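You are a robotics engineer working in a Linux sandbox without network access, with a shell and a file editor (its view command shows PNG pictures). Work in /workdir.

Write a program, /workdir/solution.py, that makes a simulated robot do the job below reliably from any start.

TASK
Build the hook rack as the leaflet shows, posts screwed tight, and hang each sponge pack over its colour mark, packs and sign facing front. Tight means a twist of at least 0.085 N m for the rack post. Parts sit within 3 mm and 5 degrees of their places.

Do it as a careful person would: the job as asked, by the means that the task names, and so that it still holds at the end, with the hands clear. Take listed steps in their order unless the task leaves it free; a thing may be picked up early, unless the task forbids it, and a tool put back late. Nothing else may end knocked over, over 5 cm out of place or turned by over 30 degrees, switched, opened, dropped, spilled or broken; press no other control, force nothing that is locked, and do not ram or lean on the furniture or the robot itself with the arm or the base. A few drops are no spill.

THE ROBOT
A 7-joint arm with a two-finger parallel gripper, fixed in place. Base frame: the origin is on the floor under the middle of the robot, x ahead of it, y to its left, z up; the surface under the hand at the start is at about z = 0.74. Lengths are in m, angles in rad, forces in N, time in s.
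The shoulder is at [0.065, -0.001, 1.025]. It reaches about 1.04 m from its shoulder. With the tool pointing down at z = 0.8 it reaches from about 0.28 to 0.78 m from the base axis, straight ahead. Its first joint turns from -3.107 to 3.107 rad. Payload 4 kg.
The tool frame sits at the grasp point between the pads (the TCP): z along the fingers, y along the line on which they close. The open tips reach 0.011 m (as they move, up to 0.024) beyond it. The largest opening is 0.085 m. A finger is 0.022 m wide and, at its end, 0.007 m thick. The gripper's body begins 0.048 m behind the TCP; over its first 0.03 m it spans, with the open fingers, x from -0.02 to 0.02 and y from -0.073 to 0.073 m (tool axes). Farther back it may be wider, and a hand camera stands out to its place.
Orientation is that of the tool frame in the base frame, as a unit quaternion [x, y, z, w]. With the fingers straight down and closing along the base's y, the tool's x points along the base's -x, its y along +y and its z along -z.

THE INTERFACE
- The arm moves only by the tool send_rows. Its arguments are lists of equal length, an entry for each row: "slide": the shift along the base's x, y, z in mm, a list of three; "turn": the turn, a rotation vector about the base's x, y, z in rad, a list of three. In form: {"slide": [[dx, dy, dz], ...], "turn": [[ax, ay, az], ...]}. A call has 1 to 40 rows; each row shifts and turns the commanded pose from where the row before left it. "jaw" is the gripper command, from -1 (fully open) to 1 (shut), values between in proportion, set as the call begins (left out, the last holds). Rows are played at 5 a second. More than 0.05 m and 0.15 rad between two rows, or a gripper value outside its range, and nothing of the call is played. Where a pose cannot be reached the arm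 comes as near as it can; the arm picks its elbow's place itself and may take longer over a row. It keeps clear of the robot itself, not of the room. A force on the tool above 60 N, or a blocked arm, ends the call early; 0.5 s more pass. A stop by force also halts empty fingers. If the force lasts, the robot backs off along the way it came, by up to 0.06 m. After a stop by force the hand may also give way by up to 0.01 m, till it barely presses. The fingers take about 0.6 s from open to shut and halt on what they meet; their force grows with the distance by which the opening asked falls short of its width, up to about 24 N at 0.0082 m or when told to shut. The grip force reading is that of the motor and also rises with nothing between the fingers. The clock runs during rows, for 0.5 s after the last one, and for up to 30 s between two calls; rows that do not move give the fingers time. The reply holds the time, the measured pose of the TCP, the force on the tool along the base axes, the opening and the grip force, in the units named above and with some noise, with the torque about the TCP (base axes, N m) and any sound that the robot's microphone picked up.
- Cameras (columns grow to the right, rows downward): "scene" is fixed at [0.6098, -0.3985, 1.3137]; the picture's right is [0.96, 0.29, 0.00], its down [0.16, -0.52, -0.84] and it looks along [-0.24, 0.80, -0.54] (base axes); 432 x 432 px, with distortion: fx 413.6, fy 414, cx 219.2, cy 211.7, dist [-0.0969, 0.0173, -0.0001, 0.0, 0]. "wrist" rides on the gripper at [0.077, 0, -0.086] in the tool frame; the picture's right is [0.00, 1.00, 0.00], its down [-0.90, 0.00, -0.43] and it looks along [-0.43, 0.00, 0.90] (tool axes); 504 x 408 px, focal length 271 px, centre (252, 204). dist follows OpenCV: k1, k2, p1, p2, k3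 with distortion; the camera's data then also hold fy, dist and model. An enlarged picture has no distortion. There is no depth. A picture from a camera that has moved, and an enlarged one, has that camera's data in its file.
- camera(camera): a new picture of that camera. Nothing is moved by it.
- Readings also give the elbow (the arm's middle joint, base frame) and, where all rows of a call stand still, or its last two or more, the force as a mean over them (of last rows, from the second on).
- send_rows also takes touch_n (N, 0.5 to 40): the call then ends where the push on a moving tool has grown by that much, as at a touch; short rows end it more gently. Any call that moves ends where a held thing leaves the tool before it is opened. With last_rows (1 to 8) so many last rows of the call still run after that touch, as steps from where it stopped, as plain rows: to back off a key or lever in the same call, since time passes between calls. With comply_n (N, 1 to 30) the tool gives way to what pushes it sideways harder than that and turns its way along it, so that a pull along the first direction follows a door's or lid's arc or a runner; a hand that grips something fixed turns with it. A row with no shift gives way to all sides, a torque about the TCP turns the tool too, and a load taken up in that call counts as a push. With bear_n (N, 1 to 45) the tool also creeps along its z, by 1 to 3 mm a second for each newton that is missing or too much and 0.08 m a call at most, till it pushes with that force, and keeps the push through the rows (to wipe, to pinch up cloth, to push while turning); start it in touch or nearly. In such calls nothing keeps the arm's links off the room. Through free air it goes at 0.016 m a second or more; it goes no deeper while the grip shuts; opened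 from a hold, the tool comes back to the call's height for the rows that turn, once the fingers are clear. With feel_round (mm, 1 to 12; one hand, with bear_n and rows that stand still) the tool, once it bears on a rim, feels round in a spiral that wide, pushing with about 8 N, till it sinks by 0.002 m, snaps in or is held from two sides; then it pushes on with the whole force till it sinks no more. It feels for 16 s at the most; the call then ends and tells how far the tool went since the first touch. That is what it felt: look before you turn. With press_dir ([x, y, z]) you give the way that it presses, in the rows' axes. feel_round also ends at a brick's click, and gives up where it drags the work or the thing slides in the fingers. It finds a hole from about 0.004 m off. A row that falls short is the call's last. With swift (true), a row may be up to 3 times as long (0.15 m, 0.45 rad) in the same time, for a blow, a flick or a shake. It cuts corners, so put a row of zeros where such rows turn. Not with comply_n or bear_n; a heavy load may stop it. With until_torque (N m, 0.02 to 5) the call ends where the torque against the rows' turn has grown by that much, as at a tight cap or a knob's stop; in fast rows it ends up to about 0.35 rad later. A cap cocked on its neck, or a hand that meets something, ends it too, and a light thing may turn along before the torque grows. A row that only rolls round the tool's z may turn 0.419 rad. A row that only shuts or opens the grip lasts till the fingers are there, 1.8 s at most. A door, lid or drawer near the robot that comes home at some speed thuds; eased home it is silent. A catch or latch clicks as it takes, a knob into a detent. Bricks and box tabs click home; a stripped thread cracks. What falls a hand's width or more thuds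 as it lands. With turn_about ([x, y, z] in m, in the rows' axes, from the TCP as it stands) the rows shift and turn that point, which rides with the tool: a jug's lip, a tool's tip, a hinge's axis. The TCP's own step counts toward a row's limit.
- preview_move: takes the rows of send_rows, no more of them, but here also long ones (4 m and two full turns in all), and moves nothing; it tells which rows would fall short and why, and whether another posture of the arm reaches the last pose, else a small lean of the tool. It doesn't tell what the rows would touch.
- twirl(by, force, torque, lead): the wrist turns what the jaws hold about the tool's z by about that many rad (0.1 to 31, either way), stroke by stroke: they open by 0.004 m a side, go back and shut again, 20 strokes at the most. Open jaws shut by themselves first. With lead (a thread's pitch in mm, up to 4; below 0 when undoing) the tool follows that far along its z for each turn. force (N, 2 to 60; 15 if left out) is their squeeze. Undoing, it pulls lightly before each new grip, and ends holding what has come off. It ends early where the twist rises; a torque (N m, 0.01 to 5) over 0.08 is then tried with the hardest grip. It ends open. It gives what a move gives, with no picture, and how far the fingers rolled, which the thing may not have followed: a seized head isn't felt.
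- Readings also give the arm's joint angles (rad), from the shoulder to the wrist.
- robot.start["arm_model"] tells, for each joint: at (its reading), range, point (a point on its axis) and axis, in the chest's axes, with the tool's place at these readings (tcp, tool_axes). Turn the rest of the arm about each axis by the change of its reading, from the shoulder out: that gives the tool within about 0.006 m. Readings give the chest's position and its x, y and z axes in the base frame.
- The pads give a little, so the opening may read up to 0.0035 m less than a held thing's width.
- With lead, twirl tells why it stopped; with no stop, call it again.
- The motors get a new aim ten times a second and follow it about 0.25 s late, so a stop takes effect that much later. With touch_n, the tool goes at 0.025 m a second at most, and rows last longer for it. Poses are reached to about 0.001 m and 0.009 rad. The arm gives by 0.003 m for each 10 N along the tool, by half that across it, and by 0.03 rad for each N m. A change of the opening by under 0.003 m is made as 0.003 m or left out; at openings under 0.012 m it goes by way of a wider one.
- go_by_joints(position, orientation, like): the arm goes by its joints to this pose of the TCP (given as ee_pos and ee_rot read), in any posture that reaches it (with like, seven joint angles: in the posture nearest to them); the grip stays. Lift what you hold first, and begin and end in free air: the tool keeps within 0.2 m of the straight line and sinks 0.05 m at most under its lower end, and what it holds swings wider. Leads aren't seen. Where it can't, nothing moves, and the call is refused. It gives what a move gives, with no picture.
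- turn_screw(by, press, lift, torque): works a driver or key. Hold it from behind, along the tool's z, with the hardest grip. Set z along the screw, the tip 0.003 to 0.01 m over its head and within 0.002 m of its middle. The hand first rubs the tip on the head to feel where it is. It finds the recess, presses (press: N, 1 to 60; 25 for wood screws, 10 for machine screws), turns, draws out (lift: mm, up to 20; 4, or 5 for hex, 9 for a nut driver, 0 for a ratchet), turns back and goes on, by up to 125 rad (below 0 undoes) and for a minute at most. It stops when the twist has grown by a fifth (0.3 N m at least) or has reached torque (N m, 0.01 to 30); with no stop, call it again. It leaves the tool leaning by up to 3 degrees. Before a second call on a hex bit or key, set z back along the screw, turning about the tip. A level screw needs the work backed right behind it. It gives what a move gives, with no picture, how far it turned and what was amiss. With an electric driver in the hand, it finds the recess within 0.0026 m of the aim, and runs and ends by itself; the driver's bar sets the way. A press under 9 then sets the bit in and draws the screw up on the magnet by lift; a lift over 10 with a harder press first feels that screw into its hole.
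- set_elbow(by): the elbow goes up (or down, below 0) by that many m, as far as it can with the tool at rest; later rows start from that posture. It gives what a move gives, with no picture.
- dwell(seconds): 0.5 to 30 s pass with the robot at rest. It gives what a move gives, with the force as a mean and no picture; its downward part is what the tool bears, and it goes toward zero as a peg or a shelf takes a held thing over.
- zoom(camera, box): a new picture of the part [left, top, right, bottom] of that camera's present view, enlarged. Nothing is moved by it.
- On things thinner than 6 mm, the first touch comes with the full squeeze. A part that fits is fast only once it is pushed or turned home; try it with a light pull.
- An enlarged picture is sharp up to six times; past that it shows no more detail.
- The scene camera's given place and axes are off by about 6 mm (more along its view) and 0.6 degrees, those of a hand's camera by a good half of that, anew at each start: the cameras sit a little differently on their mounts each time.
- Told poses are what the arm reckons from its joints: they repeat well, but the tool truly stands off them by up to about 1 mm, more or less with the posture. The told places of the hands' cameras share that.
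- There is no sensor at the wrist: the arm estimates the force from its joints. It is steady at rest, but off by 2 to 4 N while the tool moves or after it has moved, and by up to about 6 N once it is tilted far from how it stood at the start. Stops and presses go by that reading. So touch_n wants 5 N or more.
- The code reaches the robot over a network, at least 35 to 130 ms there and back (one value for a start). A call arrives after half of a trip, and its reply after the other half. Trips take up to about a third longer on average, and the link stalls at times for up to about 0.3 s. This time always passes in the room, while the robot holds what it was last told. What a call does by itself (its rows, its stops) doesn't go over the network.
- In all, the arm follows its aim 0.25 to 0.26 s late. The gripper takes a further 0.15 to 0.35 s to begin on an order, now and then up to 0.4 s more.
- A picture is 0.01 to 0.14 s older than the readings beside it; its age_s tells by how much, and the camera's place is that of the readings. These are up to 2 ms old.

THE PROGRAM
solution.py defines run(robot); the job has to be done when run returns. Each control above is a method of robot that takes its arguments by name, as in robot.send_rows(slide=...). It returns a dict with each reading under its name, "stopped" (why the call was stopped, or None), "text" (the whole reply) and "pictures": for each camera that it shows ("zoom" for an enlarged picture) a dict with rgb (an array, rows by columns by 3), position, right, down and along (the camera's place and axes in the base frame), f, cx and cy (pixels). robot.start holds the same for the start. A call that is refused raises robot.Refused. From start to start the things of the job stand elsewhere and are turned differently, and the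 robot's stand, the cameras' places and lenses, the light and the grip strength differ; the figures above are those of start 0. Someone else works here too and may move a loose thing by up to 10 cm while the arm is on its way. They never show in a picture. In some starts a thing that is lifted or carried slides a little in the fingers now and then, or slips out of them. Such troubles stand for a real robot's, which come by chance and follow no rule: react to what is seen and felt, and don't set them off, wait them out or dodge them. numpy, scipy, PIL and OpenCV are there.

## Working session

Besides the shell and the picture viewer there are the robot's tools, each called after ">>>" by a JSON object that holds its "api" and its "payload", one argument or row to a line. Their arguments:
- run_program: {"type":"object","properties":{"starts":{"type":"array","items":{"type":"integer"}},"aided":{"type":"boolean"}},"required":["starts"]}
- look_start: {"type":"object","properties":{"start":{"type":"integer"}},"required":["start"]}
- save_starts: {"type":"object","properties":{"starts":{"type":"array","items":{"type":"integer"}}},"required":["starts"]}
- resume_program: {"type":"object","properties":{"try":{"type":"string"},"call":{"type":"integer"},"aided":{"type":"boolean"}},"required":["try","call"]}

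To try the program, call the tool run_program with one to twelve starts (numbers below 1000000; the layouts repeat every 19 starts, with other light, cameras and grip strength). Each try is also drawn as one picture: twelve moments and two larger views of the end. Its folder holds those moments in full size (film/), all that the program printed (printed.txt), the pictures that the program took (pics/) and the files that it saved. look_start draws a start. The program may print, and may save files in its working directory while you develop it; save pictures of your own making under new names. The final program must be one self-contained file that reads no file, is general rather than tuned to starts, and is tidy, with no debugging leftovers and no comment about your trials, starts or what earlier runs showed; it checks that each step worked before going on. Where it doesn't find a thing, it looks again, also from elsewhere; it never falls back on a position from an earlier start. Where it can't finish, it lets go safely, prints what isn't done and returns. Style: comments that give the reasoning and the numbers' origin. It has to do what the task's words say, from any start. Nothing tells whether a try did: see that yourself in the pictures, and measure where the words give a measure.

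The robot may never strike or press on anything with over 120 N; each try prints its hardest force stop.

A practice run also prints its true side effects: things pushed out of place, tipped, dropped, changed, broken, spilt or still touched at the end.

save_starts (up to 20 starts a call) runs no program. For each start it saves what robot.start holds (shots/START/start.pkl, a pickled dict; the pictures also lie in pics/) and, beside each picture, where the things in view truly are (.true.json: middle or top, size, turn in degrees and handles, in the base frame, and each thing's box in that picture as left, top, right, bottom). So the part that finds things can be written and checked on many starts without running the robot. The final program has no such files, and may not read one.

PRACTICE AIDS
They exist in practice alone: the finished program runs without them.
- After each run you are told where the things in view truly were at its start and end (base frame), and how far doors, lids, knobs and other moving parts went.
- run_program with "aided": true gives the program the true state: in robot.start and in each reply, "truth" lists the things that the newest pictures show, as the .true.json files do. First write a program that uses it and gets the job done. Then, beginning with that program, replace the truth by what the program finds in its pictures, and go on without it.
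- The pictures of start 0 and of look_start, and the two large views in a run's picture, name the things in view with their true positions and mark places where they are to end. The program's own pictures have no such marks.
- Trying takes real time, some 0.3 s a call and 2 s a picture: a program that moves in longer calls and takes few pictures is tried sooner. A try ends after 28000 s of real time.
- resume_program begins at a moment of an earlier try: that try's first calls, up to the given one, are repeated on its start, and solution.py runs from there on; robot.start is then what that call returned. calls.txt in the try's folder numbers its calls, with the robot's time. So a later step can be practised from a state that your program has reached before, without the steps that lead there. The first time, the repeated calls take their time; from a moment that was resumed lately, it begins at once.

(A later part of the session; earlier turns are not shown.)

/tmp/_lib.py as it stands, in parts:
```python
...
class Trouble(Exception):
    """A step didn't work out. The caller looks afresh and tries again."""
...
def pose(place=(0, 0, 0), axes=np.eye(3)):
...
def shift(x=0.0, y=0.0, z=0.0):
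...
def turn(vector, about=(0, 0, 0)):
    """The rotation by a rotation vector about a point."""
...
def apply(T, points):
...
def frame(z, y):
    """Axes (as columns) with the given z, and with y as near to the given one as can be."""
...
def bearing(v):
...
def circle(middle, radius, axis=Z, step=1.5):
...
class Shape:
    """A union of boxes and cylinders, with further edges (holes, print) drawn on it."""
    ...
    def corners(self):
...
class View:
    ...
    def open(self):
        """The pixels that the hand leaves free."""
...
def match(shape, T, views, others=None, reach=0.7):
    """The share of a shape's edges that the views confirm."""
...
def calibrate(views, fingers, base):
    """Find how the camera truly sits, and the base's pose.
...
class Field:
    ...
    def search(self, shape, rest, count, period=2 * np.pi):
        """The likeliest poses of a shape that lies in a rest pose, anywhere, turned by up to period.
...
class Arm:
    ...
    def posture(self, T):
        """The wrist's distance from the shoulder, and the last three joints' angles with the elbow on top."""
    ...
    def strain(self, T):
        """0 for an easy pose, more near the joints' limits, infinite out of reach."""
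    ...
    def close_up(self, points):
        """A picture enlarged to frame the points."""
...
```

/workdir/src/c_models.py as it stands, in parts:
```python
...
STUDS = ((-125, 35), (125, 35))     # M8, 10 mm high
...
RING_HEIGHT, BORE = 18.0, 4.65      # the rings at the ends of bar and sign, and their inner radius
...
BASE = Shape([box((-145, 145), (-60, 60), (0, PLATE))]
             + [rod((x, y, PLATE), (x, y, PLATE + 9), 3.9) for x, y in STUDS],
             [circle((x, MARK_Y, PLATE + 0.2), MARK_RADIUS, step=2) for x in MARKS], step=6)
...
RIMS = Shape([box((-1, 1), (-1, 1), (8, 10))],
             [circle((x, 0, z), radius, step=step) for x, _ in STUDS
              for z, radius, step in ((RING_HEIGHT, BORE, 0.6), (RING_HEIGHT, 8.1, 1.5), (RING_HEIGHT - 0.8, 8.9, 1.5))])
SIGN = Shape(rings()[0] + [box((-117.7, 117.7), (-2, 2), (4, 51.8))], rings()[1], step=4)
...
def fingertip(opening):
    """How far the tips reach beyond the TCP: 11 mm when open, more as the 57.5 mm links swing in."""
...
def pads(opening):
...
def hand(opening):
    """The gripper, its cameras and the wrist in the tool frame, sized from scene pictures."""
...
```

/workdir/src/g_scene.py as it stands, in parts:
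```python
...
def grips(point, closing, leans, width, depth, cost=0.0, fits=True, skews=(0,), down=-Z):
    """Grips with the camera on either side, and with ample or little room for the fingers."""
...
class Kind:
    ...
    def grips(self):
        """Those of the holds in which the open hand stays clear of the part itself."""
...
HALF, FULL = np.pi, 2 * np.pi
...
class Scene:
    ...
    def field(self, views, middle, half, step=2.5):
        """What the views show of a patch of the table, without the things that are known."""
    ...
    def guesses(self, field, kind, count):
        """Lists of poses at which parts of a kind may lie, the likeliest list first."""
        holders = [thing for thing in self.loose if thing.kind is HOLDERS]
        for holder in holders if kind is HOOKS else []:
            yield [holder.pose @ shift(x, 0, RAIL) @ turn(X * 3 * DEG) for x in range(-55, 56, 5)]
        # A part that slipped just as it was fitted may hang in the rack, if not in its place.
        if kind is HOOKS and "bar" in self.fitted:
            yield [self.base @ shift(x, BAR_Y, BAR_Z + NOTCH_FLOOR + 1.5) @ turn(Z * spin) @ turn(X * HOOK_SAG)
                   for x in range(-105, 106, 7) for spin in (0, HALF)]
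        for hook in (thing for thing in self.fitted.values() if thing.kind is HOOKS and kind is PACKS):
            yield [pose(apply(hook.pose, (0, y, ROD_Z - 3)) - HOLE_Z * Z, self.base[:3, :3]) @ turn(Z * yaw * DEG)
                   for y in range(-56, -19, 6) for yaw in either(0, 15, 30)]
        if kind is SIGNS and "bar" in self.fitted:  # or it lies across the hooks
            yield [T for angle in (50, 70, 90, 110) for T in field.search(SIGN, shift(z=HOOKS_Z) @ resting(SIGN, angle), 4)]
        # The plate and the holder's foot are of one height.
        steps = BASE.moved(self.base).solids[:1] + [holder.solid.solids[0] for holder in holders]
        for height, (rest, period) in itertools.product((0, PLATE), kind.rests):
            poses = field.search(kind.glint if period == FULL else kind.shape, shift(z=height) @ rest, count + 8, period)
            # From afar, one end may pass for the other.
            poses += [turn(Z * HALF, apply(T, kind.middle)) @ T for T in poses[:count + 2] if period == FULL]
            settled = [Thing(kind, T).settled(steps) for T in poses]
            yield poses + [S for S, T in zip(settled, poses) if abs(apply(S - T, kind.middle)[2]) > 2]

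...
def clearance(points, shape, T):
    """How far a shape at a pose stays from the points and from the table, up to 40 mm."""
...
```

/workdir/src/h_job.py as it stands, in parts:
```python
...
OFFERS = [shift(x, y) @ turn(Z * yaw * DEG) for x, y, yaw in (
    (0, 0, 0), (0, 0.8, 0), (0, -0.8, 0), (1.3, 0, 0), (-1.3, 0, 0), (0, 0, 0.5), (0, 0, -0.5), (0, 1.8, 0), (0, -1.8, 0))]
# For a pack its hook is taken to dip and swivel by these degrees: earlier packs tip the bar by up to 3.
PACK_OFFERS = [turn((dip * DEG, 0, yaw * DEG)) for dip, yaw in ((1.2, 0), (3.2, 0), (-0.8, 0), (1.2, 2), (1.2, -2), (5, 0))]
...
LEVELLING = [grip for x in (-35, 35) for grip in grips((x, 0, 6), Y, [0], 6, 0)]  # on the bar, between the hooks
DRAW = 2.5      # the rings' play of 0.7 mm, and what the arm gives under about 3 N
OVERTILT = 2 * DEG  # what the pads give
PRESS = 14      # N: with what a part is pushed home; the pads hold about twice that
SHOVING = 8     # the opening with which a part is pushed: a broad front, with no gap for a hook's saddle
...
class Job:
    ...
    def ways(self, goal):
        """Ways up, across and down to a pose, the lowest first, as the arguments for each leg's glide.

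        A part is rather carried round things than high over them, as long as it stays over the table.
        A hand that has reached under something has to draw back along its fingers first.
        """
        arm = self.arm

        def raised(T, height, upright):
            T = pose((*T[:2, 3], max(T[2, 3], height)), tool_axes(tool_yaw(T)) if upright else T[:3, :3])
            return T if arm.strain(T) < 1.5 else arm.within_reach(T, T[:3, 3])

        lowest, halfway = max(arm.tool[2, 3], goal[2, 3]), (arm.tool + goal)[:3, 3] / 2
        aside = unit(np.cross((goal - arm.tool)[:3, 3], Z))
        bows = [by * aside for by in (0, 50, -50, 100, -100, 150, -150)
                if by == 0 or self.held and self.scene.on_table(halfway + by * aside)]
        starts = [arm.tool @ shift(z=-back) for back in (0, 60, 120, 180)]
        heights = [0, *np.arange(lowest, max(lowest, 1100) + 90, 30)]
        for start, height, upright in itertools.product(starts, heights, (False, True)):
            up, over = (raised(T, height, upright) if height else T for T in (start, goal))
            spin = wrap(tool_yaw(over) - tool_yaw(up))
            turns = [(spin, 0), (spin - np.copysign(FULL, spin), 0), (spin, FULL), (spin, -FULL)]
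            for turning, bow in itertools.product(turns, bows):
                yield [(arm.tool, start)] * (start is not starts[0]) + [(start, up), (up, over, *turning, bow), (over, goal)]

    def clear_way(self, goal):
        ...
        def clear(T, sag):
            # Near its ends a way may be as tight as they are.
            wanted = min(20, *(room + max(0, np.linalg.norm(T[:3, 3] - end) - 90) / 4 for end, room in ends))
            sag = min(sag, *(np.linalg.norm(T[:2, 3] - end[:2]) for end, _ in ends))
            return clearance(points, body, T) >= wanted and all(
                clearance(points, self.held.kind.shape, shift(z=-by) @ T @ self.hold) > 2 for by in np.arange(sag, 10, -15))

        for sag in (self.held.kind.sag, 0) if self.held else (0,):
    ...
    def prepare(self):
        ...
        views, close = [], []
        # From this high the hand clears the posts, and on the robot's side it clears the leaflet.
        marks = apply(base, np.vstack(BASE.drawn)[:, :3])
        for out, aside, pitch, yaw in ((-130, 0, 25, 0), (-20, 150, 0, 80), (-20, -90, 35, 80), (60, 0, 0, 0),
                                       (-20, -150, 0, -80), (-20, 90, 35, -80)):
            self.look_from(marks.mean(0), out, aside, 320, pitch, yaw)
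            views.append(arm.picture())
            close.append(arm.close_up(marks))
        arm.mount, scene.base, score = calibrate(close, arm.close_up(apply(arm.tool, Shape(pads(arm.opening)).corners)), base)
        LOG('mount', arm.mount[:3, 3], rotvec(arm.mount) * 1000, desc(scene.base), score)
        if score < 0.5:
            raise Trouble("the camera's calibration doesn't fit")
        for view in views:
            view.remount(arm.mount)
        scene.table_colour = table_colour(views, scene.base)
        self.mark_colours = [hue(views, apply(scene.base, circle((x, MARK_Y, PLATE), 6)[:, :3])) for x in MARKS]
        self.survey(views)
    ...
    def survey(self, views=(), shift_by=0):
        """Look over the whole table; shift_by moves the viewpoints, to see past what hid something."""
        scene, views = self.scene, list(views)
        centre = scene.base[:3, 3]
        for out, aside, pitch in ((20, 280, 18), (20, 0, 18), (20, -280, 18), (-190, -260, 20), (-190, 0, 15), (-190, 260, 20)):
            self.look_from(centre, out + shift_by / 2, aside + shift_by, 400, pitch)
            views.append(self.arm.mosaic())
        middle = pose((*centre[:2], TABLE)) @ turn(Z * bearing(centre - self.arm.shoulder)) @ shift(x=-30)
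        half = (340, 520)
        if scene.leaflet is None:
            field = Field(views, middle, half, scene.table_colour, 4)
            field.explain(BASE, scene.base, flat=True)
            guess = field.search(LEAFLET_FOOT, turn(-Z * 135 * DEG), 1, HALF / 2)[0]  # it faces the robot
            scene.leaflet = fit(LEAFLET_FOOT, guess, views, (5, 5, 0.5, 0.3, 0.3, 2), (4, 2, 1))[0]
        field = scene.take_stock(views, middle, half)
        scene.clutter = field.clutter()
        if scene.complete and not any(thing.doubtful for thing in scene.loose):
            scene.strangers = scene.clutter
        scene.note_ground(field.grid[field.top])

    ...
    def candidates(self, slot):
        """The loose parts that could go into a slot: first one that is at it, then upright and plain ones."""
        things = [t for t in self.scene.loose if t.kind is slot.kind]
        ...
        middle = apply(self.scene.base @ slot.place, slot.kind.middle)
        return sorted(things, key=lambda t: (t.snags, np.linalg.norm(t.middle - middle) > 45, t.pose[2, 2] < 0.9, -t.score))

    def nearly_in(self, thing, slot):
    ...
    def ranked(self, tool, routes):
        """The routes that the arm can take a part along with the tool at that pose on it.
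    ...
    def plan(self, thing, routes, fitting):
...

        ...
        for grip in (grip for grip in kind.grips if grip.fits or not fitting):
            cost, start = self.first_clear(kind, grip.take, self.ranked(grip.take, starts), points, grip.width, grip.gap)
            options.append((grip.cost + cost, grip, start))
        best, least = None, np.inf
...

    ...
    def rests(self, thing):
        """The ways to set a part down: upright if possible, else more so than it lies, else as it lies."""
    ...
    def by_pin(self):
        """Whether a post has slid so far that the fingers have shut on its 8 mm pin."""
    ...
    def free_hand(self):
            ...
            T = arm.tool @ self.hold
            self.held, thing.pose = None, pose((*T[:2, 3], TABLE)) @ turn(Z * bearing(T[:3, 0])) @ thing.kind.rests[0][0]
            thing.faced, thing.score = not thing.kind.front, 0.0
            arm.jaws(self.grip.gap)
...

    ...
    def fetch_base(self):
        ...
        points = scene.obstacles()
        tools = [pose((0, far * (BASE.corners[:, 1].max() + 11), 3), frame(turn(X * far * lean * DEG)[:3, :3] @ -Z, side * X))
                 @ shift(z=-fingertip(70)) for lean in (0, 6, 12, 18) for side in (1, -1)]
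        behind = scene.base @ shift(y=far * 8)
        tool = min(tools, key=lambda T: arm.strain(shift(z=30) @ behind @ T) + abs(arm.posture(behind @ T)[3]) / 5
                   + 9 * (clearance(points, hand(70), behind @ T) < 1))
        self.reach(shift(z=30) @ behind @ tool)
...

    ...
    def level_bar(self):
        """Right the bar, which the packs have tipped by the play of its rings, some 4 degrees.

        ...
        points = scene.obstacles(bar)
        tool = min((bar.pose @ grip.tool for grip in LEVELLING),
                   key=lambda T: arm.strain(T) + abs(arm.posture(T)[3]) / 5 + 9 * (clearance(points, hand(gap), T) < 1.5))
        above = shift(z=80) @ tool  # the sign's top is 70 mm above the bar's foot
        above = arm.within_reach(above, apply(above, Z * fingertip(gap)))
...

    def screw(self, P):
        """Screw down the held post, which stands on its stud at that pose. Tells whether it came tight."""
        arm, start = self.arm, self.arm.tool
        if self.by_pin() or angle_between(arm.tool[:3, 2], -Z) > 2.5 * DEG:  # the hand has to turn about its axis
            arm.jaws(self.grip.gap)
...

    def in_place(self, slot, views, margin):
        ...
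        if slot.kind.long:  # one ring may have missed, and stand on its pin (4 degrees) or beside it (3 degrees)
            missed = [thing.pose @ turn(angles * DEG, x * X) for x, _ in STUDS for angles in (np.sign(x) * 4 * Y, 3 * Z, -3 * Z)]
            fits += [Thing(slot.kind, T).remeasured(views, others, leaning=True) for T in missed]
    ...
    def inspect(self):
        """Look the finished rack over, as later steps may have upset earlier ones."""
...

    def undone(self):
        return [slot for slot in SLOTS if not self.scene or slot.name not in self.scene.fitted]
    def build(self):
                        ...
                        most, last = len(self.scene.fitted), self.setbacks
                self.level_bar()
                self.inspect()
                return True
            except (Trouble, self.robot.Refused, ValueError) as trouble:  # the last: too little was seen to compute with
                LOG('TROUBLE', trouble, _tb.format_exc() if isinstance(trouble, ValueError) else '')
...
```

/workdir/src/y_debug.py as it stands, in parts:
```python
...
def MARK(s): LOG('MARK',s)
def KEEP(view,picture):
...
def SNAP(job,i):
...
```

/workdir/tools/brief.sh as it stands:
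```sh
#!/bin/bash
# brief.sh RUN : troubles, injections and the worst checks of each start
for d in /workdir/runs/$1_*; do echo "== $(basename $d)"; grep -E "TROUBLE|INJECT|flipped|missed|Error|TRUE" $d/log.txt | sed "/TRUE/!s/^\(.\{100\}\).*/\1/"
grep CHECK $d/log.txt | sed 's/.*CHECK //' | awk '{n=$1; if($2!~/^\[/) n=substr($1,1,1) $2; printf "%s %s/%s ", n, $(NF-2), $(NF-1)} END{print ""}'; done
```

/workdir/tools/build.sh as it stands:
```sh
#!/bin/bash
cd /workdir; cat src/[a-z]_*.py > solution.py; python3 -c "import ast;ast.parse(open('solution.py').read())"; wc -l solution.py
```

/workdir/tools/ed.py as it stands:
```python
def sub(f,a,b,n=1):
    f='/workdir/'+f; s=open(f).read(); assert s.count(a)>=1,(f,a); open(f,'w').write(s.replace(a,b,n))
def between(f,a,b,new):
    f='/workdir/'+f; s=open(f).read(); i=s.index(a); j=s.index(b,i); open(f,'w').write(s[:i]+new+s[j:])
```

```bash
cd /workdir; grep -E "level|CHECK (bar|.* hook)|TRUE|TILTS|TROUBLE" runs/034_start5/log.txt | sed 's/pack.*//; s/CHECK//' | cut -c1-130
```

```text
[632] level [ 1.5 -1.   2. ] [1.1 2.3 1.6] 6.0 6.0
[642]  bar [-0.16  0.13 -0.36] [ 0.58 -0.65 -0.35] 0.4 0.72 1299.2
[642]  left hook [ 0.61 -0.88  0.04] [ 1.25  0.36 -0.03] 1.1 0.56 1299.2
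[642]  middle hook [ 0.57 -1.1   0.08] [ 0.34 -0.16 -0.01] 1.2 0.65 1299.2
[642]  right hook [ 0.39 -1.13  0.1 ] [ 0.48 -0.55 -0.33] 1.2 0.58 1299.2
[643] TILTS None [('b', 1), ('h', 4), ('h', 4), ('h', 4), ('s', 1)]
[648] level [ 0.  -0.6  2.5] [0.5 2.7 1.8] 6.0 6.0
[658]  bar [-0.17 -0.81  1.42] [0.33 0.02 0.  ] 1.6 0.72 1347.0
[658]  left hook [ 0.43 -0.86 -0.09] [ 0.42 -0.04 -0.01] 1.0 0.58 1347.0
[658]  middle hook [ 0.58 -1.08  0.04] [-0.1  -0.05  0.02] 1.2 0.64 1347.0
[658]  right hook [ 0.5  -1.07  0.02] [ 0.23 -0.48 -0.16] 1.2 0.54 1347.0
[659] TILTS None [('b', 0), ('h', 4), ('h', 4), ('h', 4), ('s', 0)]
[664] level [ 1.1 -0.2  1.4] [-0.3  2.9  0.9] 6.0 6.0
[674]  bar [-0.05 -0.24  0.51] [ 2.01 -0.51 -0.22] 0.6 0.72 1394.6
[674]  left hook [ 0.52 -0.88 -0.44] [ 2.71 -1.02 -0.07] 1.1 0.55 1394.6
[674]  middle hook [ 0.59 -1.08 -0.54] [ 2.1  -0.16 -0.2 ] 1.3 0.61 1394.6
[674]  right hook [ 0.53 -0.99 -0.55] [ 2.07 -0.5  -0.22] 1.2 0.56 1394.6
[675] TILTS None [('b', 2), ('h', 6), ('h', 6), ('h', 6), ('s', 2)]
[677] TRUE bar[0,35,142]y0t2 hook[-70,6,136]y0t6 hook[71,5,136]y0t6 hook[0,6,136]y0t6 
```

```bash
cd /workdir; cat > /tmp/e4.py <<'E'
exec(open('/workdir/tools/ed.py').read())
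H='src/h_job.py'
sub(H,"OVERTILT = 2 * DEG  # what the pads give\n","OVERTILT = DEG  # about what the pads give under the packs' leverage\n")
sub(H,"""                self.level_bar()
                self.inspect()
                return True""","""                self.finish()
                return True""")
sub(H,"    def undone(self):",'''    def finish(self):
        """Level the bar and look the rack over, until the hooks dip by clearly less than the 5 degrees allowed."""
        for limit in (4.0, 4.0, 4.3, 4.5):
            self.level_bar()
            self.inspect()
            dips = [np.arcsin(thing.pose[2, 1]) for thing in self.scene.fitted.values() if thing.kind is HOOKS]
            LOG('DIP', round(np.median(dips) / DEG, 2))
            if np.median(dips) < limit * DEG:
                return
        raise Trouble("the hooks dip too far")

    def undone(self):''')
sub(H,"""        arm, start = self.arm, self.arm.tool
        if self.by_pin() or""","""        arm = self.arm
        start = arm.tool  #DBG
        if self.by_pin() or""")
E
python3 /tmp/e4.py; sed -i 's/TROUBLE|INJECT|/TROUBLE|INJECT|DIP|/' tools/brief.sh
cat > tools/final.py <<'E'
"""final.py [out]: the tidy single file, without any development aid."""
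import ast,glob,re,sys
src=''.join(open(f).read() for f in sorted(glob.glob('/workdir/src/[a-x]_*.py')))
lines=[l for l in src.split('\n') if not re.match(r'\s*(LOG|MARK|KEEP|SNAP)\(',l) and '#DBG' not in l]
text=re.sub(r'\n{4,}','\n\n\n','\n'.join(l.rstrip() for l in lines))
text=re.sub(r'\n+(# -{20,})',r'\n\n\n\1',text).rstrip()+'\n'
tree=ast.parse(text)
for i,l in enumerate(text.split('\n'),1):
    if len(l)>120: print('LONG',i,len(l),l.strip()[:70])
    if re.search(r'\b(LOG|MARK|KEEP|SNAP|desc|_tb|_ST|open|pickle)\(',l): print('LEFT',i,l.strip()[:70])
# names that are defined but never read
loads={n.id for n in ast.walk(tree) if isinstance(n,ast.Name) and isinstance(n.ctx,ast.Load)}|{n.attr for n in ast.walk(tree) if isinstance(n,ast.Attribute) and isinstance(n.ctx,ast.Load)}
for n in ast.walk(tree):
    name=n.name if isinstance(n,(ast.FunctionDef,ast.ClassDef)) else n.id if isinstance(n,ast.Name) and isinstance(n.ctx,ast.Store) else n.attr if isinstance(n,ast.Attribute) and isinstance(n.ctx,ast.Store) else None
    if name and name not in loads and not name.startswith('_') and name!='run': print('UNUSED',n.lineno,name)
import builtins
top={n.id for s in tree.body if not isinstance(s,(ast.FunctionDef,ast.ClassDef)) for n in ast.walk(s) if isinstance(n,ast.Name) and isinstance(n.ctx,ast.Store) and n.id.isupper()}|{s.name for s in tree.body if isinstance(s,(ast.FunctionDef,ast.ClassDef))}|{(a.asname or a.name) for s in tree.body if isinstance(s,(ast.Import,ast.ImportFrom)) for a in s.names}|set(dir(builtins))
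for f in [s for s in tree.body if isinstance(s,ast.FunctionDef)]+[m for c in tree.body if isinstance(c,ast.ClassDef) for m in c.body if isinstance(m,ast.FunctionDef)]:
    st={n.id for n in ast.walk(f) if isinstance(n,ast.Name) and isinstance(n.ctx,ast.Store)}|{a.arg for a in ast.walk(f) if isinstance(a,ast.arg)}|{n.name for n in ast.walk(f) if isinstance(n,ast.FunctionDef) and n is not f}
    ld={n.id for n in ast.walk(f) if isinstance(n,ast.Name) and isinstance(n.ctx,ast.Load)}
    for v in st-ld-{'_','self'}: print('UNUSED local',f.name,v)
    for v in ld-st-top: print('UNDEFINED',f.name,v)
open(sys.argv[1] if len(sys.argv)>1 else '/workdir/solution.py','w').write(text); print(text.count('\n'),'lines')
E
python3 tools/final.py /tmp/final.py
```

```text
LONG 265 121 for z, radius, step in ((RING_HEIGHT, BORE, 0.6), (RING_HEIGHT, 8.1, 1
LEFT 365 def open(self):
LONG 1017 128 + [g for z in (18, 38) for g in grips((0, 0, z), X, either(30, 45, 60,
LONG 1275 124 yield [T for angle in (50, 70, 90, 110) for T in field.search(SIGN, sh
LONG 1279 121 poses = field.search(kind.glint if period == FULL else kind.shape, shi
LONG 1332 123 (0, 0, 0), (0, 0.8, 0), (0, -0.8, 0), (1.3, 0, 0), (-1.3, 0, 0), (0, 0
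LONG 1334 124 PACK_OFFERS = [turn((dip * DEG, 0, yaw * DEG)) for dip, yaw in ((1.2, 
LONG 1403 125 yield [(arm.tool, start)] * (start is not starts[0]) + [(start, up), (
LONG 1421 124 clearance(points, self.held.kind.shape, shift(z=-by) @ T @ self.hold) 
LONG 1498 126 arm.mount, scene.base, score = calibrate(close, arm.close_up(apply(arm
LONG 1512 128 for out, aside, pitch in ((20, 280, 18), (20, 0, 18), (20, -280, 18), 
LONG 1566 124 return sorted(things, key=lambda t: (t.snags, np.linalg.norm(t.middle 
LONG 1668 121 cost, start = self.first_clear(kind, grip.take, self.ranked(grip.take,
LONG 1955 121 self.held, thing.pose = None, pose((*T[:2, 3], TABLE)) @ turn(Z * bear
LONG 1992 126 tools = [pose((0, far * (BASE.corners[:, 1].max() + 11), 3), frame(tur
LONG 2087 122 key=lambda T: arm.strain(T) + abs(arm.posture(T)[3]) / 5 + 9 * (cleara
LONG 2121 129 missed = [thing.pose @ turn(angles * DEG, x * X) for x, _ in STUDS for
LONG 2192 121 except (Trouble, self.robot.Refused, ValueError) as trouble:  # the la
UNUSED local explain bare
UNDEFINED build trouble
2217 lines
```

```bash
cd /workdir; cat > /tmp/e5.py <<'E'
exec(open('/workdir/tools/ed.py').read())
C='src/c_models.py'; G='src/g_scene.py'; H='src/h_job.py'
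sub(C,'''             [circle((x, 0, z), radius, step=step) for x, _ in STUDS
              for z, radius, step in ((RING_HEIGHT, BORE, 0.6), (RING_HEIGHT, 8.1, 1.5), (RING_HEIGHT - 0.8, 8.9, 1.5))])''',
'''             [circle((x, 0, RING_HEIGHT - below), radius, step=step) for x, _ in STUDS
              for below, radius, step in ((0, BORE, 0.6), (0, 8.1, 1.5), (0.8, 8.9, 1.5))])''')
sub(G,'''             + [g for z in (18, 38) for g in grips((0, 0, z), X,''','''             + [g for z in (18, 38)
                for g in grips((0, 0, z), X,''')
sub(G,'''            yield [T for angle in (50, 70, 90, 110) for T in''','''            yield [T for angle in (50, 70, 90, 110)
                   for T in''')
sub(G,'''            poses = field.search(kind.glint if period == FULL else kind.shape, shift''','''            shape = kind.glint if period == FULL else kind.shape
            poses = field.search(shape, shift''')
sub(H,'''    (0, 0, 0), (0, 0.8, 0), (0, -0.8, 0), (1.3, 0, 0), (-1.3, 0, 0), (0, 0, 0.5), (0, 0, -0.5), (0, 1.8, 0), (0, -1.8, 0))]''',
'''    (0, 0, 0), (0, 0.8, 0), (0, -0.8, 0), (1.3, 0, 0), (-1.3, 0, 0), (0, 0, 0.5), (0, 0, -0.5),
    (0, 1.8, 0), (0, -1.8, 0))]''')
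sub(H,'''PACK_OFFERS = [turn((dip * DEG, 0, yaw * DEG)) for''','''PACK_OFFERS = [turn((dip * DEG, 0, yaw * DEG))
               for''')
sub(H,'''                yield [(arm.tool, start)] * (start is not starts[0]) + [(start, up), (up, over, *turning, bow), (over, goal)]''',
'''                legs = [(start, up), (up, over, *turning, bow), (over, goal)]
                yield legs if start is starts[0] else [(arm.tool, start), *legs]''')
sub(H,'''                clearance(points, self.held.kind.shape, shift(z=-by) @ T @ self.hold) > 2 for by''','''                clearance(points, self.held.kind.shape, shift(z=-by) @ T @ self.hold) > 2
                for by''')
sub(H,'''        arm.mount, scene.base, score = calibrate(close, arm.close_up(apply(arm.tool, Shape(pads(arm.opening)).corners)), base)''',
'''        fingers = arm.close_up(apply(arm.tool, Shape(pads(arm.opening)).corners))
        arm.mount, scene.base, score = calibrate(close, fingers, base)''')
sub(H,'''(20, -280, 18), (-190, -260, 20)''','''(20, -280, 18),
                                  (-190, -260, 20)''')
sub(H,'''        return sorted(things, key=lambda t: (t.snags, np.linalg.norm(t.middle - middle) > 45, t.pose[2, 2] < 0.9, -t.score))''',
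'''        return sorted(things, key=lambda t: (t.snags, np.linalg.norm(t.middle - middle) > 45,
                                             t.pose[2, 2] < 0.9, -t.score))''')
sub(H,'''self.ranked(grip.take, starts), points, grip.width, grip.gap)''','''self.ranked(grip.take, starts), points,
                                           grip.width, grip.gap)''')
sub(H,'''            self.held, thing.pose = None, pose((*T[:2, 3], TABLE)) @ turn(Z * bearing(T[:3, 0])) @ thing.kind.rests[0][0]
            thing.faced, thing.score = not thing.kind.front, 0.0''','''            thing.pose = pose((*T[:2, 3], TABLE)) @ turn(Z * bearing(T[:3, 0])) @ thing.kind.rests[0][0]
            self.held, thing.faced, thing.score = None, not thing.kind.front, 0.0''')
sub(H,'''        tools = [pose((0, far * (BASE.corners[:, 1].max() + 11), 3), frame(turn(X * far * lean * DEG)[:3, :3] @ -Z, side * X))
                 @ shift(z=-fingertip(70)) for lean''','''        tips = (0, far * (BASE.corners[:, 1].max() + 11), 3)  # half a finger's width behind the edge
        tools = [pose(tips, frame(turn(X * far * lean * DEG)[:3, :3] @ -Z, side * X)) @ shift(z=-fingertip(70))
                 for lean''')
sub(H,'''        tool = min(tools, key=lambda T: arm.strain(shift(z=30) @ behind @ T) + abs(arm.posture(behind @ T)[3]) / 5
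                   + 9 * (clearance(points, hand(70), behind @ T) < 1))''','''        tool = min(tools, key=lambda T: arm.strain(shift(z=30) @ behind @ T) + abs(arm.posture(behind @ T)[3]) / 5
                   + 9 * (clearance(points, hand(70), behind @ T) < 1))''')
sub(H,'''        tool = min((bar.pose @ grip.tool for grip in LEVELLING),
                   key=lambda T: arm.strain(T) + abs(arm.posture(T)[3]) / 5 + 9 * (clearance(points, hand(gap), T) < 1.5))''',
'''        tool = min((bar.pose @ grip.tool for grip in LEVELLING),
                   key=lambda T: arm.strain(T) + abs(arm.posture(T)[3]) / 5
                   + 9 * (clearance(points, hand(gap), T) < 1.5))''')
sub(H,'''for x, _ in STUDS for angles in (np.sign''','''for x, _ in STUDS
                      for angles in (np.sign''')
sub(H,"# the last: too little was seen to compute with","# the last: too little was seen to go by")
E
python3 /tmp/e5.py; python3 tools/final.py /tmp/final.py; sed -i "s/^INJECT=.*/INJECT={'pack':0.3,'post':0.25,'sign':0.4,'bar':0.3,'hook':0.12,'max':2}/" src/y_debug.py; bash tools/build.sh
```

```text
LEFT 365 def open(self):
UNUSED local explain bare
UNDEFINED build trouble
2231 lines
2364 solution.py
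```

>>> {"api": "run_program", "payload": {
  "starts": [22,25,26,28,29,30],
  "aided": true
}}

```text
start 22: the program ran to its end; ended at 6110 s after 2619 calls; force stops 0; side effects: none; picture: runs/035_start22/film.png
truly, at the start (base frame, m): hook rack base middle [0.455, 0.364, 0.751], turned -48.0 degrees; notched bar middle [0.318, 0.21, 0.749], turned -36.0 degrees; saddle hook middle [0.46, 0.072, 0.771], turned -53.0 degrees; saddle hook middle [0.487, 0.037, 0.771], turned -53.0 degrees; saddle hook middle [0.523, -0.012, 0.761], turned 7.0 degrees; pink sponge pack middle [0.2, 0.439, 0.785], turned -20.0 degrees; orange sponge pack middle [0.239, 0.5, 0.785], turned -76.0 degrees; purple sponge pack middle [0.171, 0.368, 0.785], turned 155.0 degrees; hook rack sign middle [0.372, 0.295, 0.766], turned -41.0 degrees; rack post middle [0.584, 0.18, 0.818], turned 130.0 degrees; rack post middle [0.674, 0.171, 0.818], turned 110.0 degrees; hook holder middle [0.504, 0.05, 0.76], turned -53.0 degrees; wrapped soap middle [0.626, -0.074, 0.765], turned -45.0 degrees; lip balm middle [0.679, -0.021, 0.773], turned -45.0 degrees; face cream jar middle [0.73, 0.03, 0.762], turned -45.0 degrees; roll-on perfume middle [0.778, 0.078, 0.78], turned -45.0 degrees
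truly, at the end (base frame, m): hook rack base middle [0.456, 0.364, 0.751], turned -48.0 degrees; notched bar middle [0.223, 0.006, 0.05], turned -115.0 degrees; saddle hook middle [0.46, 0.072, 0.771], turned -53.0 degrees; saddle hook middle [0.487, 0.037, 0.771], turned -53.0 degrees; saddle hook middle [0.523, -0.012, 0.761], turned 7.0 degrees; pink sponge pack middle [0.2, 0.439, 0.785], turned -20.0 degrees; orange sponge pack middle [0.239, 0.5, 0.785], turned -76.0 degrees; purple sponge pack middle [0.171, 0.368, 0.785], turned 155.0 degrees; hook rack sign middle [0.34, 0.259, 0.747], turned -42.0 degrees; rack post middle [0.565, 0.294, 0.831], turned 134.0 degrees; rack post middle [0.398, 0.48, 0.831], turned 153.0 degrees; hook rack leaflet middle [0.676, 0.492, 0.873], turned -55.0 degrees; hook holder middle [0.504, 0.05, 0.76], turned -53.0 degrees; address label middle [0.214, 0.653, 0.815], turned -45.0 degrees
truly, parts that move: brown carton back top flap turns from 90 (shut) to 0 (open) degrees: 0 at the start, 0 to 0 on the way, 0 at the end; brown carton right top flap turns from 90 (shut) to 0 (open) degrees: -0 at the start, -0 to -0 on the way, -0 at the end; brown carton back bottom flap turns from 90 (shut) to 0 (open) degrees: 0 at the start, 0 to 0 on the way, 0 at the end; brown carton right bottom flap turns from 90 (shut) to 0 (open) degrees: -0 at the start, -0 to -0 on the way, -0 at the end; brown carton back wall turns from 90 (shut) to 0 (open) degrees: 178 at the start, 178 to 178 on the way, 178 at the end; brown carton right wall turns from 90 (shut) to 0 (open) degrees: 2 at the start, 2 to 2 on the way, 2 at the end; brown carton front bottom flap turns from 90 (shut) to 0 (open) degrees: 0 at the start, 0 to 0 on the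 way, 0 at the end
Setback: the arm stopped: test drop
Setback: no bar is to be found
Setback: no bar is to be found
Setback: no bar is to be found
Setback: no bar is to be found
('NOT DONE', 'bar')

start 25: the program ran to its end; ended at 524 s after 193 calls; force stops 0; side effects: none; picture: runs/035_start25/film.png
truly, at the start (base frame, m): hook rack base middle [0.519, 0.291, 0.751], turned -46.0 degrees; notched bar middle [0.498, 0.072, 0.749], turned -47.0 degrees; saddle hook middle [0.609, 0.058, 0.771], turned -41.0 degrees; saddle hook middle [0.642, 0.028, 0.771], turned -41.0 degrees; saddle hook middle [0.676, -0.002, 0.771], turned -41.0 degrees; pink sponge pack middle [0.318, 0.404, 0.785], turned -51.0 degrees; orange sponge pack middle [0.418, 0.522, 0.785], turned -75.0 degrees; purple sponge pack middle [0.256, 0.37, 0.785], turned -21.0 degrees; hook rack sign middle [0.431, 0.225, 0.766], turned 136.0 degrees; rack post middle [0.74, 0.159, 0.75], turned -7.0 degrees; rack post middle [0.75, 0.12, 0.75], turned 4.0 degrees; hook holder middle [0.657, 0.044, 0.76], turned -41.0 degrees
truly, at the end (base frame, m): hook rack base middle [0.519, 0.291, 0.751], turned -46.0 degrees; notched bar middle [0.498, 0.072, 0.749], turned -47.0 degrees; saddle hook middle [0.609, 0.058, 0.771], turned -41.0 degrees; saddle hook middle [0.642, 0.028, 0.771], turned -41.0 degrees; saddle hook middle [0.676, -0.002, 0.771], turned -41.0 degrees; pink sponge pack middle [0.318, 0.404, 0.785], turned -51.0 degrees; orange sponge pack middle [0.418, 0.522, 0.785], turned -75.0 degrees; purple sponge pack middle [0.256, 0.37, 0.785], turned -21.0 degrees; hook rack sign middle [0.431, 0.225, 0.766], turned 136.0 degrees; rack post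 middle [0.74, 0.159, 0.75], turned -7.0 degrees; rack post middle [0.457, 0.406, 0.831], turned -74.0 degrees; hook rack leaflet middle [0.717, 0.454, 0.873], turned -40.0 degrees; hook holder middle [0.657, 0.044, 0.76], turned -41.0 degrees; address label middle [0.285, 0.582, 0.815], turned -45.0 degrees
truly, parts that move: brown carton right top flap turns from 90 (shut) to 0 (open) degrees: -0 at the start, -0 to -0 on the way, -0 at the end; brown carton right bottom flap turns from 90 (shut) to 0 (open) degrees: -0 at the start, -0 to -0 on the way, -0 at the end; brown carton right wall turns from 90 (shut) to 0 (open) degrees: 2 at the start, 2 to 2 on the way, 2 at the end
Setback: the arm stopped: test drop
Setback: there is no way to grip the post
Setback: there is no way to grip the post
Setback: there is no way to grip the post
Setback: there is no way to grip the post
Setback: there is no way to grip the post
('NOT DONE', 'right post')

start 26: the program ran to its end; ended at 1009 s after 467 calls; force stops 0; side effects: none; picture: runs/035_start26/film.png
truly, at the start (base frame, m): hook rack base middle [0.464, 0.445, 0.751], turned -41.0 degrees; notched bar middle [0.364, 0.364, 0.749], turned -31.0 degrees; saddle hook middle [0.366, 0.153, 0.771], turned -47.0 degrees; saddle hook middle [0.396, 0.12, 0.771], turned -47.0 degrees; saddle hook middle [0.426, 0.087, 0.771], turned -47.0 degrees; pink sponge pack middle [0.169, 0.4, 0.785], turned -47.0 degrees; orange sponge pack middle [0.342, 0.603, 0.785], turned 34.0 degrees; purple sponge pack middle [0.196, 0.449, 0.785], turned 156.0 degrees; hook rack sign middle [0.332, 0.297, 0.766], turned -45.0 degrees; rack post middle [0.638, 0.287, 0.818], turned 135.0 degrees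; rack post middle [0.558, 0.246, 0.818], turned 125.0 degrees; address label middle [0.179, 0.688, 0.815], turned -45.0 degrees; mascara box middle [0.071, 0.636, 0.751], turned -45.0 degrees; hook holder middle [0.412, 0.135, 0.76], turned -47.0 degrees; label feeder middle [0.223, 0.733, 0.777], turned -45.0 degrees
truly, at the end (base frame, m): hook rack base middle [0.464, 0.445, 0.751], turned -41.0 degrees; notched bar middle [0.486, 0.471, 0.881], turned -41.0 degrees; saddle hook middle [0.467, 0.449, 0.877], turned -41.0 degrees; saddle hook middle [0.415, 0.496, 0.877], turned -41.0 degrees; saddle hook middle [0.519, 0.403, 0.877], turned -41.0 degrees; pink sponge pack middle [0.412, 0.493, 0.838], turned -41.0 degrees; orange sponge pack middle [0.464, 0.446, 0.838], turned -42.0 degrees; purple sponge pack middle [0.515, 0.398, 0.838], turned -41.0 degrees; hook rack sign middle [0.487, 0.471, 0.916], turned -41.0 degrees; rack post middle [0.393, 0.554, 0.831], turned 173.0 degrees; rack post middle [0.581, 0.389, 0.831], turned 133.0 degrees; hook holder middle [0.412, 0.135, 0.76], turned -47.0 degrees; hook rack leaflet middle [0.657, 0.57, 0.873], turned -46.0 degrees; address label middle [0.179, 0.688, 0.815], turned -45.0 degrees
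truly, parts that move: brown carton back top flap turns from 90 (shut) to 0 (open) degrees: 0 at the start, 0 to 0 on the way, 0 at the end; brown carton back wall turns from 90 (shut) to 0 (open) degrees: 178 at the start, 178 to 178 on the way, 178 at the end; brown carton right bottom flap turns from 90 (shut) to 0 (open) degrees: -0 at the start, -0 to -0 on the way, -0 at the end; brown carton right top flap turns from 90 (shut) to 0 (open) degrees: -0 at the start, -0 to -0 on the way, -0 at the end; brown carton back bottom flap turns from 90 (shut) to 0 (open) degrees: 0 at the start, 0 to 0 on the way, 0 at the end; brown carton right wall turns from 90 (shut) to 0 (open) degrees: 2 at the start, 2 to 2 on the way, 2 at the end
Setback: the arm stopped: test drop
DONE

start 28: the program ran to its end; ended at 6363 s after 2664 calls; force stops 0; side effects: none; picture: runs/035_start28/film.png
truly, at the start (base frame, m): hook rack base middle [0.448, 0.327, 0.751], turned -41.0 degrees; notched bar middle [0.431, 0.11, 0.749], turned 136.0 degrees; saddle hook middle [0.569, 0.155, 0.771], turned -44.0 degrees; saddle hook middle [0.601, 0.124, 0.771], turned -44.0 degrees; saddle hook middle [0.633, 0.093, 0.771], turned -44.0 degrees; pink sponge pack middle [0.289, 0.448, 0.785], turned -49.0 degrees; orange sponge pack middle [0.327, 0.579, 0.785], turned -48.0 degrees; purple sponge pack middle [0.268, 0.244, 0.785], turned -58.0 degrees; hook rack sign middle [0.411, 0.217, 0.766], turned -44.0 degrees; rack post middle [0.619, 0.225, 0.818], turned 131.0 degrees; rack post middle [0.738, 0.211, 0.818], turned 121.0 degrees; address label middle [0.214, 0.653, 0.815], turned -45.0 degrees; face powder box middle [0.039, 0.52, 0.752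], turned -45.0 degrees; mascara box middle [0.106, 0.601, 0.751], turned -45.0 degrees; label feeder middle [0.259, 0.697, 0.777], turned -45.0 degrees; brown carton right bottom flap middle [-0.048, 0.638, 0.744], turned to -0.0 degrees (shut 90.0, open 0.0)
truly, at the end (base frame, m): hook rack base middle [0.437, 0.53, 0.751], turned -30.0 degrees; notched bar middle [0.454, 0.56, 0.881], turned 150.0 degrees; saddle hook middle [0.569, 0.155, 0.771], turned -44.0 degrees; saddle hook middle [0.601, 0.124, 0.771], turned -44.0 degrees; saddle hook middle [0.633, 0.093, 0.771], turned -44.0 degrees; pink sponge pack middle [0.289, 0.448, 0.785], turned -49.0 degrees; orange sponge pack middle [0.274, 0.595, 0.785], turned -46.0 degrees; purple sponge pack middle [0.268, 0.244, 0.785], turned -58.0 degrees; hook rack sign middle [0.411, 0.217, 0.766], turned -44.0 degrees; rack post middle [0.347, 0.623, 0.831], turned 173.0 degrees; rack post middle [0.563, 0.497, 0.831], turned -69.0 degrees; hook holder middle [0.616, 0.139, 0.76], turned -44.0 degrees; hook rack leaflet middle [0.699, 0.527, 0.873], turned -53.0 degrees; address label middle [0.214, 0.653, 0.815], turned -45.0 degrees
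truly, parts that move: brown carton right bottom flap turns from 90 (shut) to 0 (open) degrees: -0 at the start, -0 to -0 on the way, -0 at the end; brown carton right top flap turns from 90 (shut) to 0 (open) degrees: -0 at the start, -0 to -0 on the way, -0 at the end; brown carton back bottom flap turns from 90 (shut) to 0 (open) degrees: 0 at the start, 0 to 0 on the way, 0 at the end; brown carton back wall turns from 90 (shut) to 0 (open) degrees: 178 at the start, 178 to 178 on the way, 178 at the end; brown carton right wall turns from 90 (shut) to 0 (open) degrees: 2 at the start, 2 to 2 on the way, 2 at the end; brown carton back top flap turns from 90 (shut) to 0 (open) degrees: 0 at the start, 0 to 0 on the way, 0 at the end
Setback: the arm stopped: test drop
Setback: no bar is to be found
Setback: no bar is to be found
Setback: no bar is to be found
Setback: no bar is to be found
('NOT DONE', 'bar')

start 29: the program ran to its end; ended at 1608 s after 623 calls; force stops 0; side effects: none; picture: runs/035_start29/film.png
truly, at the start (base frame, m): hook rack base middle [0.528, 0.302, 0.751], turned 117.0 degrees; notched bar middle [0.494, 0.037, 0.749], turned 128.0 degrees; saddle hook middle [0.604, 0.07, 0.771], turned -40.0 degrees; saddle hook middle [0.639, 0.041, 0.771], turned -40.0 degrees; saddle hook middle [0.674, 0.012, 0.771], turned -40.0 degrees; pink sponge pack middle [0.347, 0.425, 0.785], turned -8.0 degrees; orange sponge pack middle [0.431, 0.494, 0.785], turned -53.0 degrees; purple sponge pack middle [0.209, 0.303, 0.785], turned -11.0 degrees; hook rack sign middle [0.45, 0.202, 0.766], turned -45.0 degrees; rack post middle [0.7, 0.167, 0.818], turned 107.0 degrees; rack post middle [0.761, 0.221, 0.818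], turned 112.0 degrees; address label middle [0.285, 0.582, 0.815], turned -45.0 degrees; face powder box middle [0.11, 0.449, 0.752], turned -45.0 degrees; mascara box middle [0.177, 0.53, 0.751], turned -45.0 degrees; label feeder middle [0.33, 0.626, 0.777], turned -45.0 degrees
truly, at the end (base frame, m): hook rack base middle [0.528, 0.303, 0.751], turned 117.0 degrees; notched bar middle [0.455, 0.077, 0.745], turned -172.0 degrees; saddle hook middle [0.604, 0.07, 0.771], turned -40.0 degrees; saddle hook middle [0.639, 0.041, 0.771], turned -40.0 degrees; saddle hook middle [0.674, 0.012, 0.771], turned -40.0 degrees; pink sponge pack middle [0.347, 0.425, 0.785], turned -8.0 degrees; orange sponge pack middle [0.431, 0.494, 0.785], turned -53.0 degrees; purple sponge pack middle [0.209, 0.303, 0.785], turned -11.0 degrees; hook rack sign middle [0.45, 0.202, 0.766], turned -45.0 degrees; rack post middle [0.554, 0.175, 0.831], turned 125.0 degrees; rack post middle [0.441, 0.398, 0.831], turned 162.0 degrees; hook holder middle [0.653, 0.058, 0.76], turned -40.0 degrees; hook rack leaflet middle [0.755, 0.456, 0.873], turned -49.0 degrees; address label middle [0.285, 0.582, 0.815], turned -45.0 degrees; label feeder middle [0.33, 0.626, 0.777], turned -45.0 degrees
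truly, parts that move: brown carton right top flap turns from 90 (shut) to 0 (open) degrees: -0 at the start, -0 to -0 on the way, -0 at the end; brown carton back top flap turns from 90 (shut) to 0 (open) degrees: 0 at the start, 0 to 0 on the way, 0 at the end; brown carton right bottom flap turns from 90 (shut) to 0 (open) degrees: -0 at the start, -0 to -0 on the way, -0 at the end; brown carton right wall turns from 90 (shut) to 0 (open) degrees: 2 at the start, 2 to 2 on the way, 2 at the end
Setback: the arm stopped: test drop
Setback: there is no way to grip the bar
Setback: there is no way to grip the bar
Setback: there is no way to grip the bar
Setback: there is no way to grip the bar
('NOT DONE', 'bar')

start 30: the program ran to its end; ended at 1426 s after 663 calls; force stops 0; side effects: none; picture: runs/035_start30/film.png
truly, at the start (base frame, m): hook rack base middle [0.483, 0.44, 0.751], turned -43.0 degrees; notched bar middle [0.337, 0.328, 0.749], turned -41.0 degrees; saddle hook middle [0.496, 0.176, 0.771], turned -27.0 degrees; saddle hook middle [0.536, 0.156, 0.771], turned -27.0 degrees; saddle hook middle [0.576, 0.136, 0.771], turned -27.0 degrees; pink sponge pack middle [0.293, 0.547, 0.785], turned -10.0 degrees; orange sponge pack middle [0.321, 0.653, 0.785], turned -22.0 degrees; purple sponge pack middle [0.216, 0.5, 0.785], turned -21.0 degrees; hook rack sign middle [0.382, 0.376, 0.766], turned 129.0 degrees; rack post middle [0.671, 0.342, 0.75], turned 30.0 degrees; rack post middle [0.75, 0.278, 0.75], turned -126.0 degrees; hook holder middle [0.546, 0.175, 0.76], turned -27.0 degrees; wrapped soap middle [0.661, 0.032, 0.765], turned -45.0 degrees; lip balm middle [0.714, 0.085, 0.773], turned -45.0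 degrees; face cream jar middle [0.765, 0.136, 0.762], turned -45.0 degrees
truly, at the end (base frame, m): hook rack base middle [0.483, 0.44, 0.751], turned -43.0 degrees; notched bar middle [0.507, 0.465, 0.881], turned 137.0 degrees; saddle hook middle [0.537, 0.396, 0.877], turned -43.0 degrees; saddle hook middle [0.487, 0.443, 0.877], turned -43.0 degrees; saddle hook middle [0.436, 0.491, 0.877], turned -43.0 degrees; pink sponge pack middle [0.433, 0.488, 0.838], turned -44.0 degrees; orange sponge pack middle [0.484, 0.439, 0.838], turned -41.0 degrees; purple sponge pack middle [0.534, 0.392, 0.838], turned -43.0 degrees; hook rack sign middle [0.507, 0.465, 0.916], turned -43.0 degrees; rack post middle [0.598, 0.38, 0.831], turned 122.0 degrees; rack post middle [0.416, 0.551, 0.831], turned -11.0 degrees; hook holder middle [0.546, 0.176, 0.76], turned -27.0 degrees
truly, parts that move: brown carton right wall turns from 90 (shut) to 0 (open) degrees: 2 at the start, 2 to 2 on the way, 2 at the end; brown carton right bottom flap turns from 90 (shut) to 0 (open) degrees: -0 at the start, -0 to -0 on the way, -0 at the end; brown carton back bottom flap turns from 90 (shut) to 0 (open) degrees: 0 at the start, 0 to 0 on the way, 0 at the end; brown carton right top flap turns from 90 (shut) to 0 (open) degrees: -0 at the start, -0 to -0 on the way, -0 at the end
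Setback: there is no way to grip the post
Setback: the arm stopped: test drop
Setback: the arm stopped: test drop
Setback: there is no way to grip the post
Setback: the bar isn't where it was
Setback: the bar isn't in its place
DONE
```

```bash
cd /workdir; for s in 22 25 28 29; do echo "== $s"; grep -v -E "elbow|twirl|hover" runs/035_start$s/log.txt | sed 's/pack[0-9,:.]* //g; s/hook[0-9,:.-]*//g' | cut -c1-170 | grep -B4 -A9 -m1 INJECT; done
```

```text
== 22
[128] close bar [316.5 209.5 739. ] yaw 143.9 z[0.   0.01 1.  ] 0.68 [-0.43 -0.46 -0.83]
[128] plan bar True 2.27 (6, 22, array([ 0.26,  0.  , -0.97]), array([387.55,  -0.39,   0.6 ,  -0.65]), array([612.4 ,   0.27,   1.24,   1.25]))
[135] closed 6.0 28.2 [ 1.5 -1.   2.3]
[137] hold [ 0.35 -0.08  0.19] [ 0.01  0.79 -0.16] 0.68
[139] INJECT bar [ 15. -90. 255.]
[139] stopped [398.4 291.5 993.8] [0.7 0.4 1.3] 18.1 test drop None
[139] TROUBLE the arm stopped: test drop 
[151] close bar [361.  259.7 740.5] yaw -139.7 z[-0.01  0.01  1.  ] 0.04 [-0.49 -0.72  0.45]
[151] stock holder504,49,759:0.62    sign339,259,746:0.76 bar311,138,755:0.48
[160] close bar [303.2 138.3 735.5] yaw -45.1 z[-0.56 -0.56  0.62] 0.35 [-12.37  -4.71 -14.47]
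[160] stock holder504,49,759:0.62    sign339,259,746:0.76
[169] close sign [356.2 277.7 751.5] yaw -41.6 z[-0.65 -0.73 -0.19] 0.69 [ 0.12 -0.1   0.05]
[206] stock holder504,49,760:0.75    sign339,259,746:0.72 bar754,141,748:0.50
[215] close bar [754.5 143.8 745.5] yaw 45.3 z[ 0.33 -0.29  0.9 ] 0.23 [ 3.2  -0.05  6.03]
== 25
[67] plan post False inf None
[67] plan post False 3.57 (14, 30, array([ 0.  , -0.97,  0.26]), array([617.26,   0.  ,   0.79,  -0.1 ]), array([647.82,  -0.21,   1.11,   1.74]))
[74] closed 14.1 43.9 [0.3 1.1 5.1]
[76] hold [-0.2   0.04  0.52] [-0.01  0.13  0.02] 0.47
[78] INJECT post [ -8.  99. 101.]
[78] stopped [583.5 365.4 840.8] [ 1.8 -0.2  3.4] 25.5 test drop None
[78] TROUBLE the arm stopped: test drop 
[90] close post [612.2 322.2 734.5] yaw -145.8 z[-0.01 -0.    1.  ] 0.1 [ 0.87  0.31 -5.47]
[90] stock sign430,224,765:0.81 bar497,71,748:0.67 post741,158,747:0.49 holder656,43,759:0.74    post575,382,749:0.42
[99] close post [614.2 314.1 755.6] yaw -151.2 z[-0.48  0.88 -0.08] 0.56 [1.88 0.66 0.08]
[99] SNAP 0 1 time 168.0
[105] close post [614.2 314.  755.4] yaw -151.4 z[-0.47  0.88 -0.08] 0.58 [ 0.17  0.03 -0.13]
[105] plan post True inf None
[105] plan post False 3.68 (14, 30, array([ 0.  , -0.87, -0.5 ]), array([672.24,   0.59,   1.34,  -2.19]), array([467.64,  -1.28,   1.12,  -0.4 ]))
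== 28
[148] plan bar True 2.14 (6, 22, array([ 0.,  0., -1.]), array([411.71,   0.  ,   0.49,  -0.96]), array([579.2 ,  -0.  ,   1.11,  -1.35]))
[155] closed 6.1000000000000005 38.0 [1.7 0.9 0.1]
[157] hold [-0.26 -0.27  0.13] [ 0.19 -0.34 -0.18] 0.69
[159] hold [-0.46 -0.08  0.29] [ 0.35 -0.01 -0.23] 0.68
[161] INJECT bar [ 43.  35. 207.]
[161] stopped [502.9 325.7 946.5] [-0.2 -0.2 -1.7] 18.1 test drop None
[161] TROUBLE the arm stopped: test drop 
[173] close bar [456.6 353.3 759.4] yaw -40.9 z[ 0.02  0.06 -1.  ] 0.18 [-13.97   0.5    1.39]
[173] stock sign411,217,766:0.79 holder615,139,760:0.60   
[210] stock sign410,217,766:0.72 holder616,140,759:0.70    bar656,42,748:0.50
[219] close bar [655.6  26.5 744.4] yaw -134.9 z[-0.64  0.64 -0.42] 0.27 [ -5.7  -10.21  -7.15]
[219] stock sign410,217,766:0.72 holder615,140,759:0.70   
[228] stock sign410,217,766:0.72 holder615,140,759:0.70   
[237] stock sign410,217,766:0.72 holder615,140,759:0.70    bar567,443,808:0.52
== 29
[149] close bar [493.3  37.2 740.1] yaw 127.8 z[0.01 0.01 1.  ] 0.62 [-0.67 -0.46  0.74]
[149] plan bar True 3.77 (6, 22, array([ 0.,  0., -1.]), array([466.57,   0.01,   0.62,  -0.93]), array([559.89,  -0.  ,   1.07,   1.38]))
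[156] closed 5.8999999999999995 29.0 [-0.7 -0.8 -0.7]
[158] hold [ 0.18 -0.1   0.57] [-0.27  0.76 -0.2 ] 0.65
[160] INJECT bar [-138.   99.  253.]
[160] stopped [502.5 134.  992.6] [-0.4 -0.2  1.1] 18.1 test drop None
[160] TROUBLE the arm stopped: test drop 
[172] close bar [461.7 121.8 740.2] yaw -162.1 z[ 0.04 -0.07  1.  ] 0.06 [-0.31 -0.32  0.16]
[172] stock sign450,201,766:0.65 holder653,58,760:0.54    bar370,85,761:0.54
[181] close bar [367.9  93.3 752.8] yaw -52.9 z[-0.55 -0.56  0.63] 0.22 [-7.13  3.61 -2.91]
[181] stock sign450,201,766:0.65 holder653,58,760:0.54    bar525,87,748:0.50
[190] close bar [523.4  95.9 747.7] yaw 8.2 z[ 0.14 -0.99 -0.01] 0.46 [ 0.07 -0.3  -0.18]
[190] stock sign449,201,766:0.61 holder653,58,760:0.54    bar534,88,748:0.48
[199] close bar [532.4  97.2 748. ] yaw 8.1 z[ 0.14 -0.99 -0.  ] 0.44 [-0.55 -0.14 -0.07]
```

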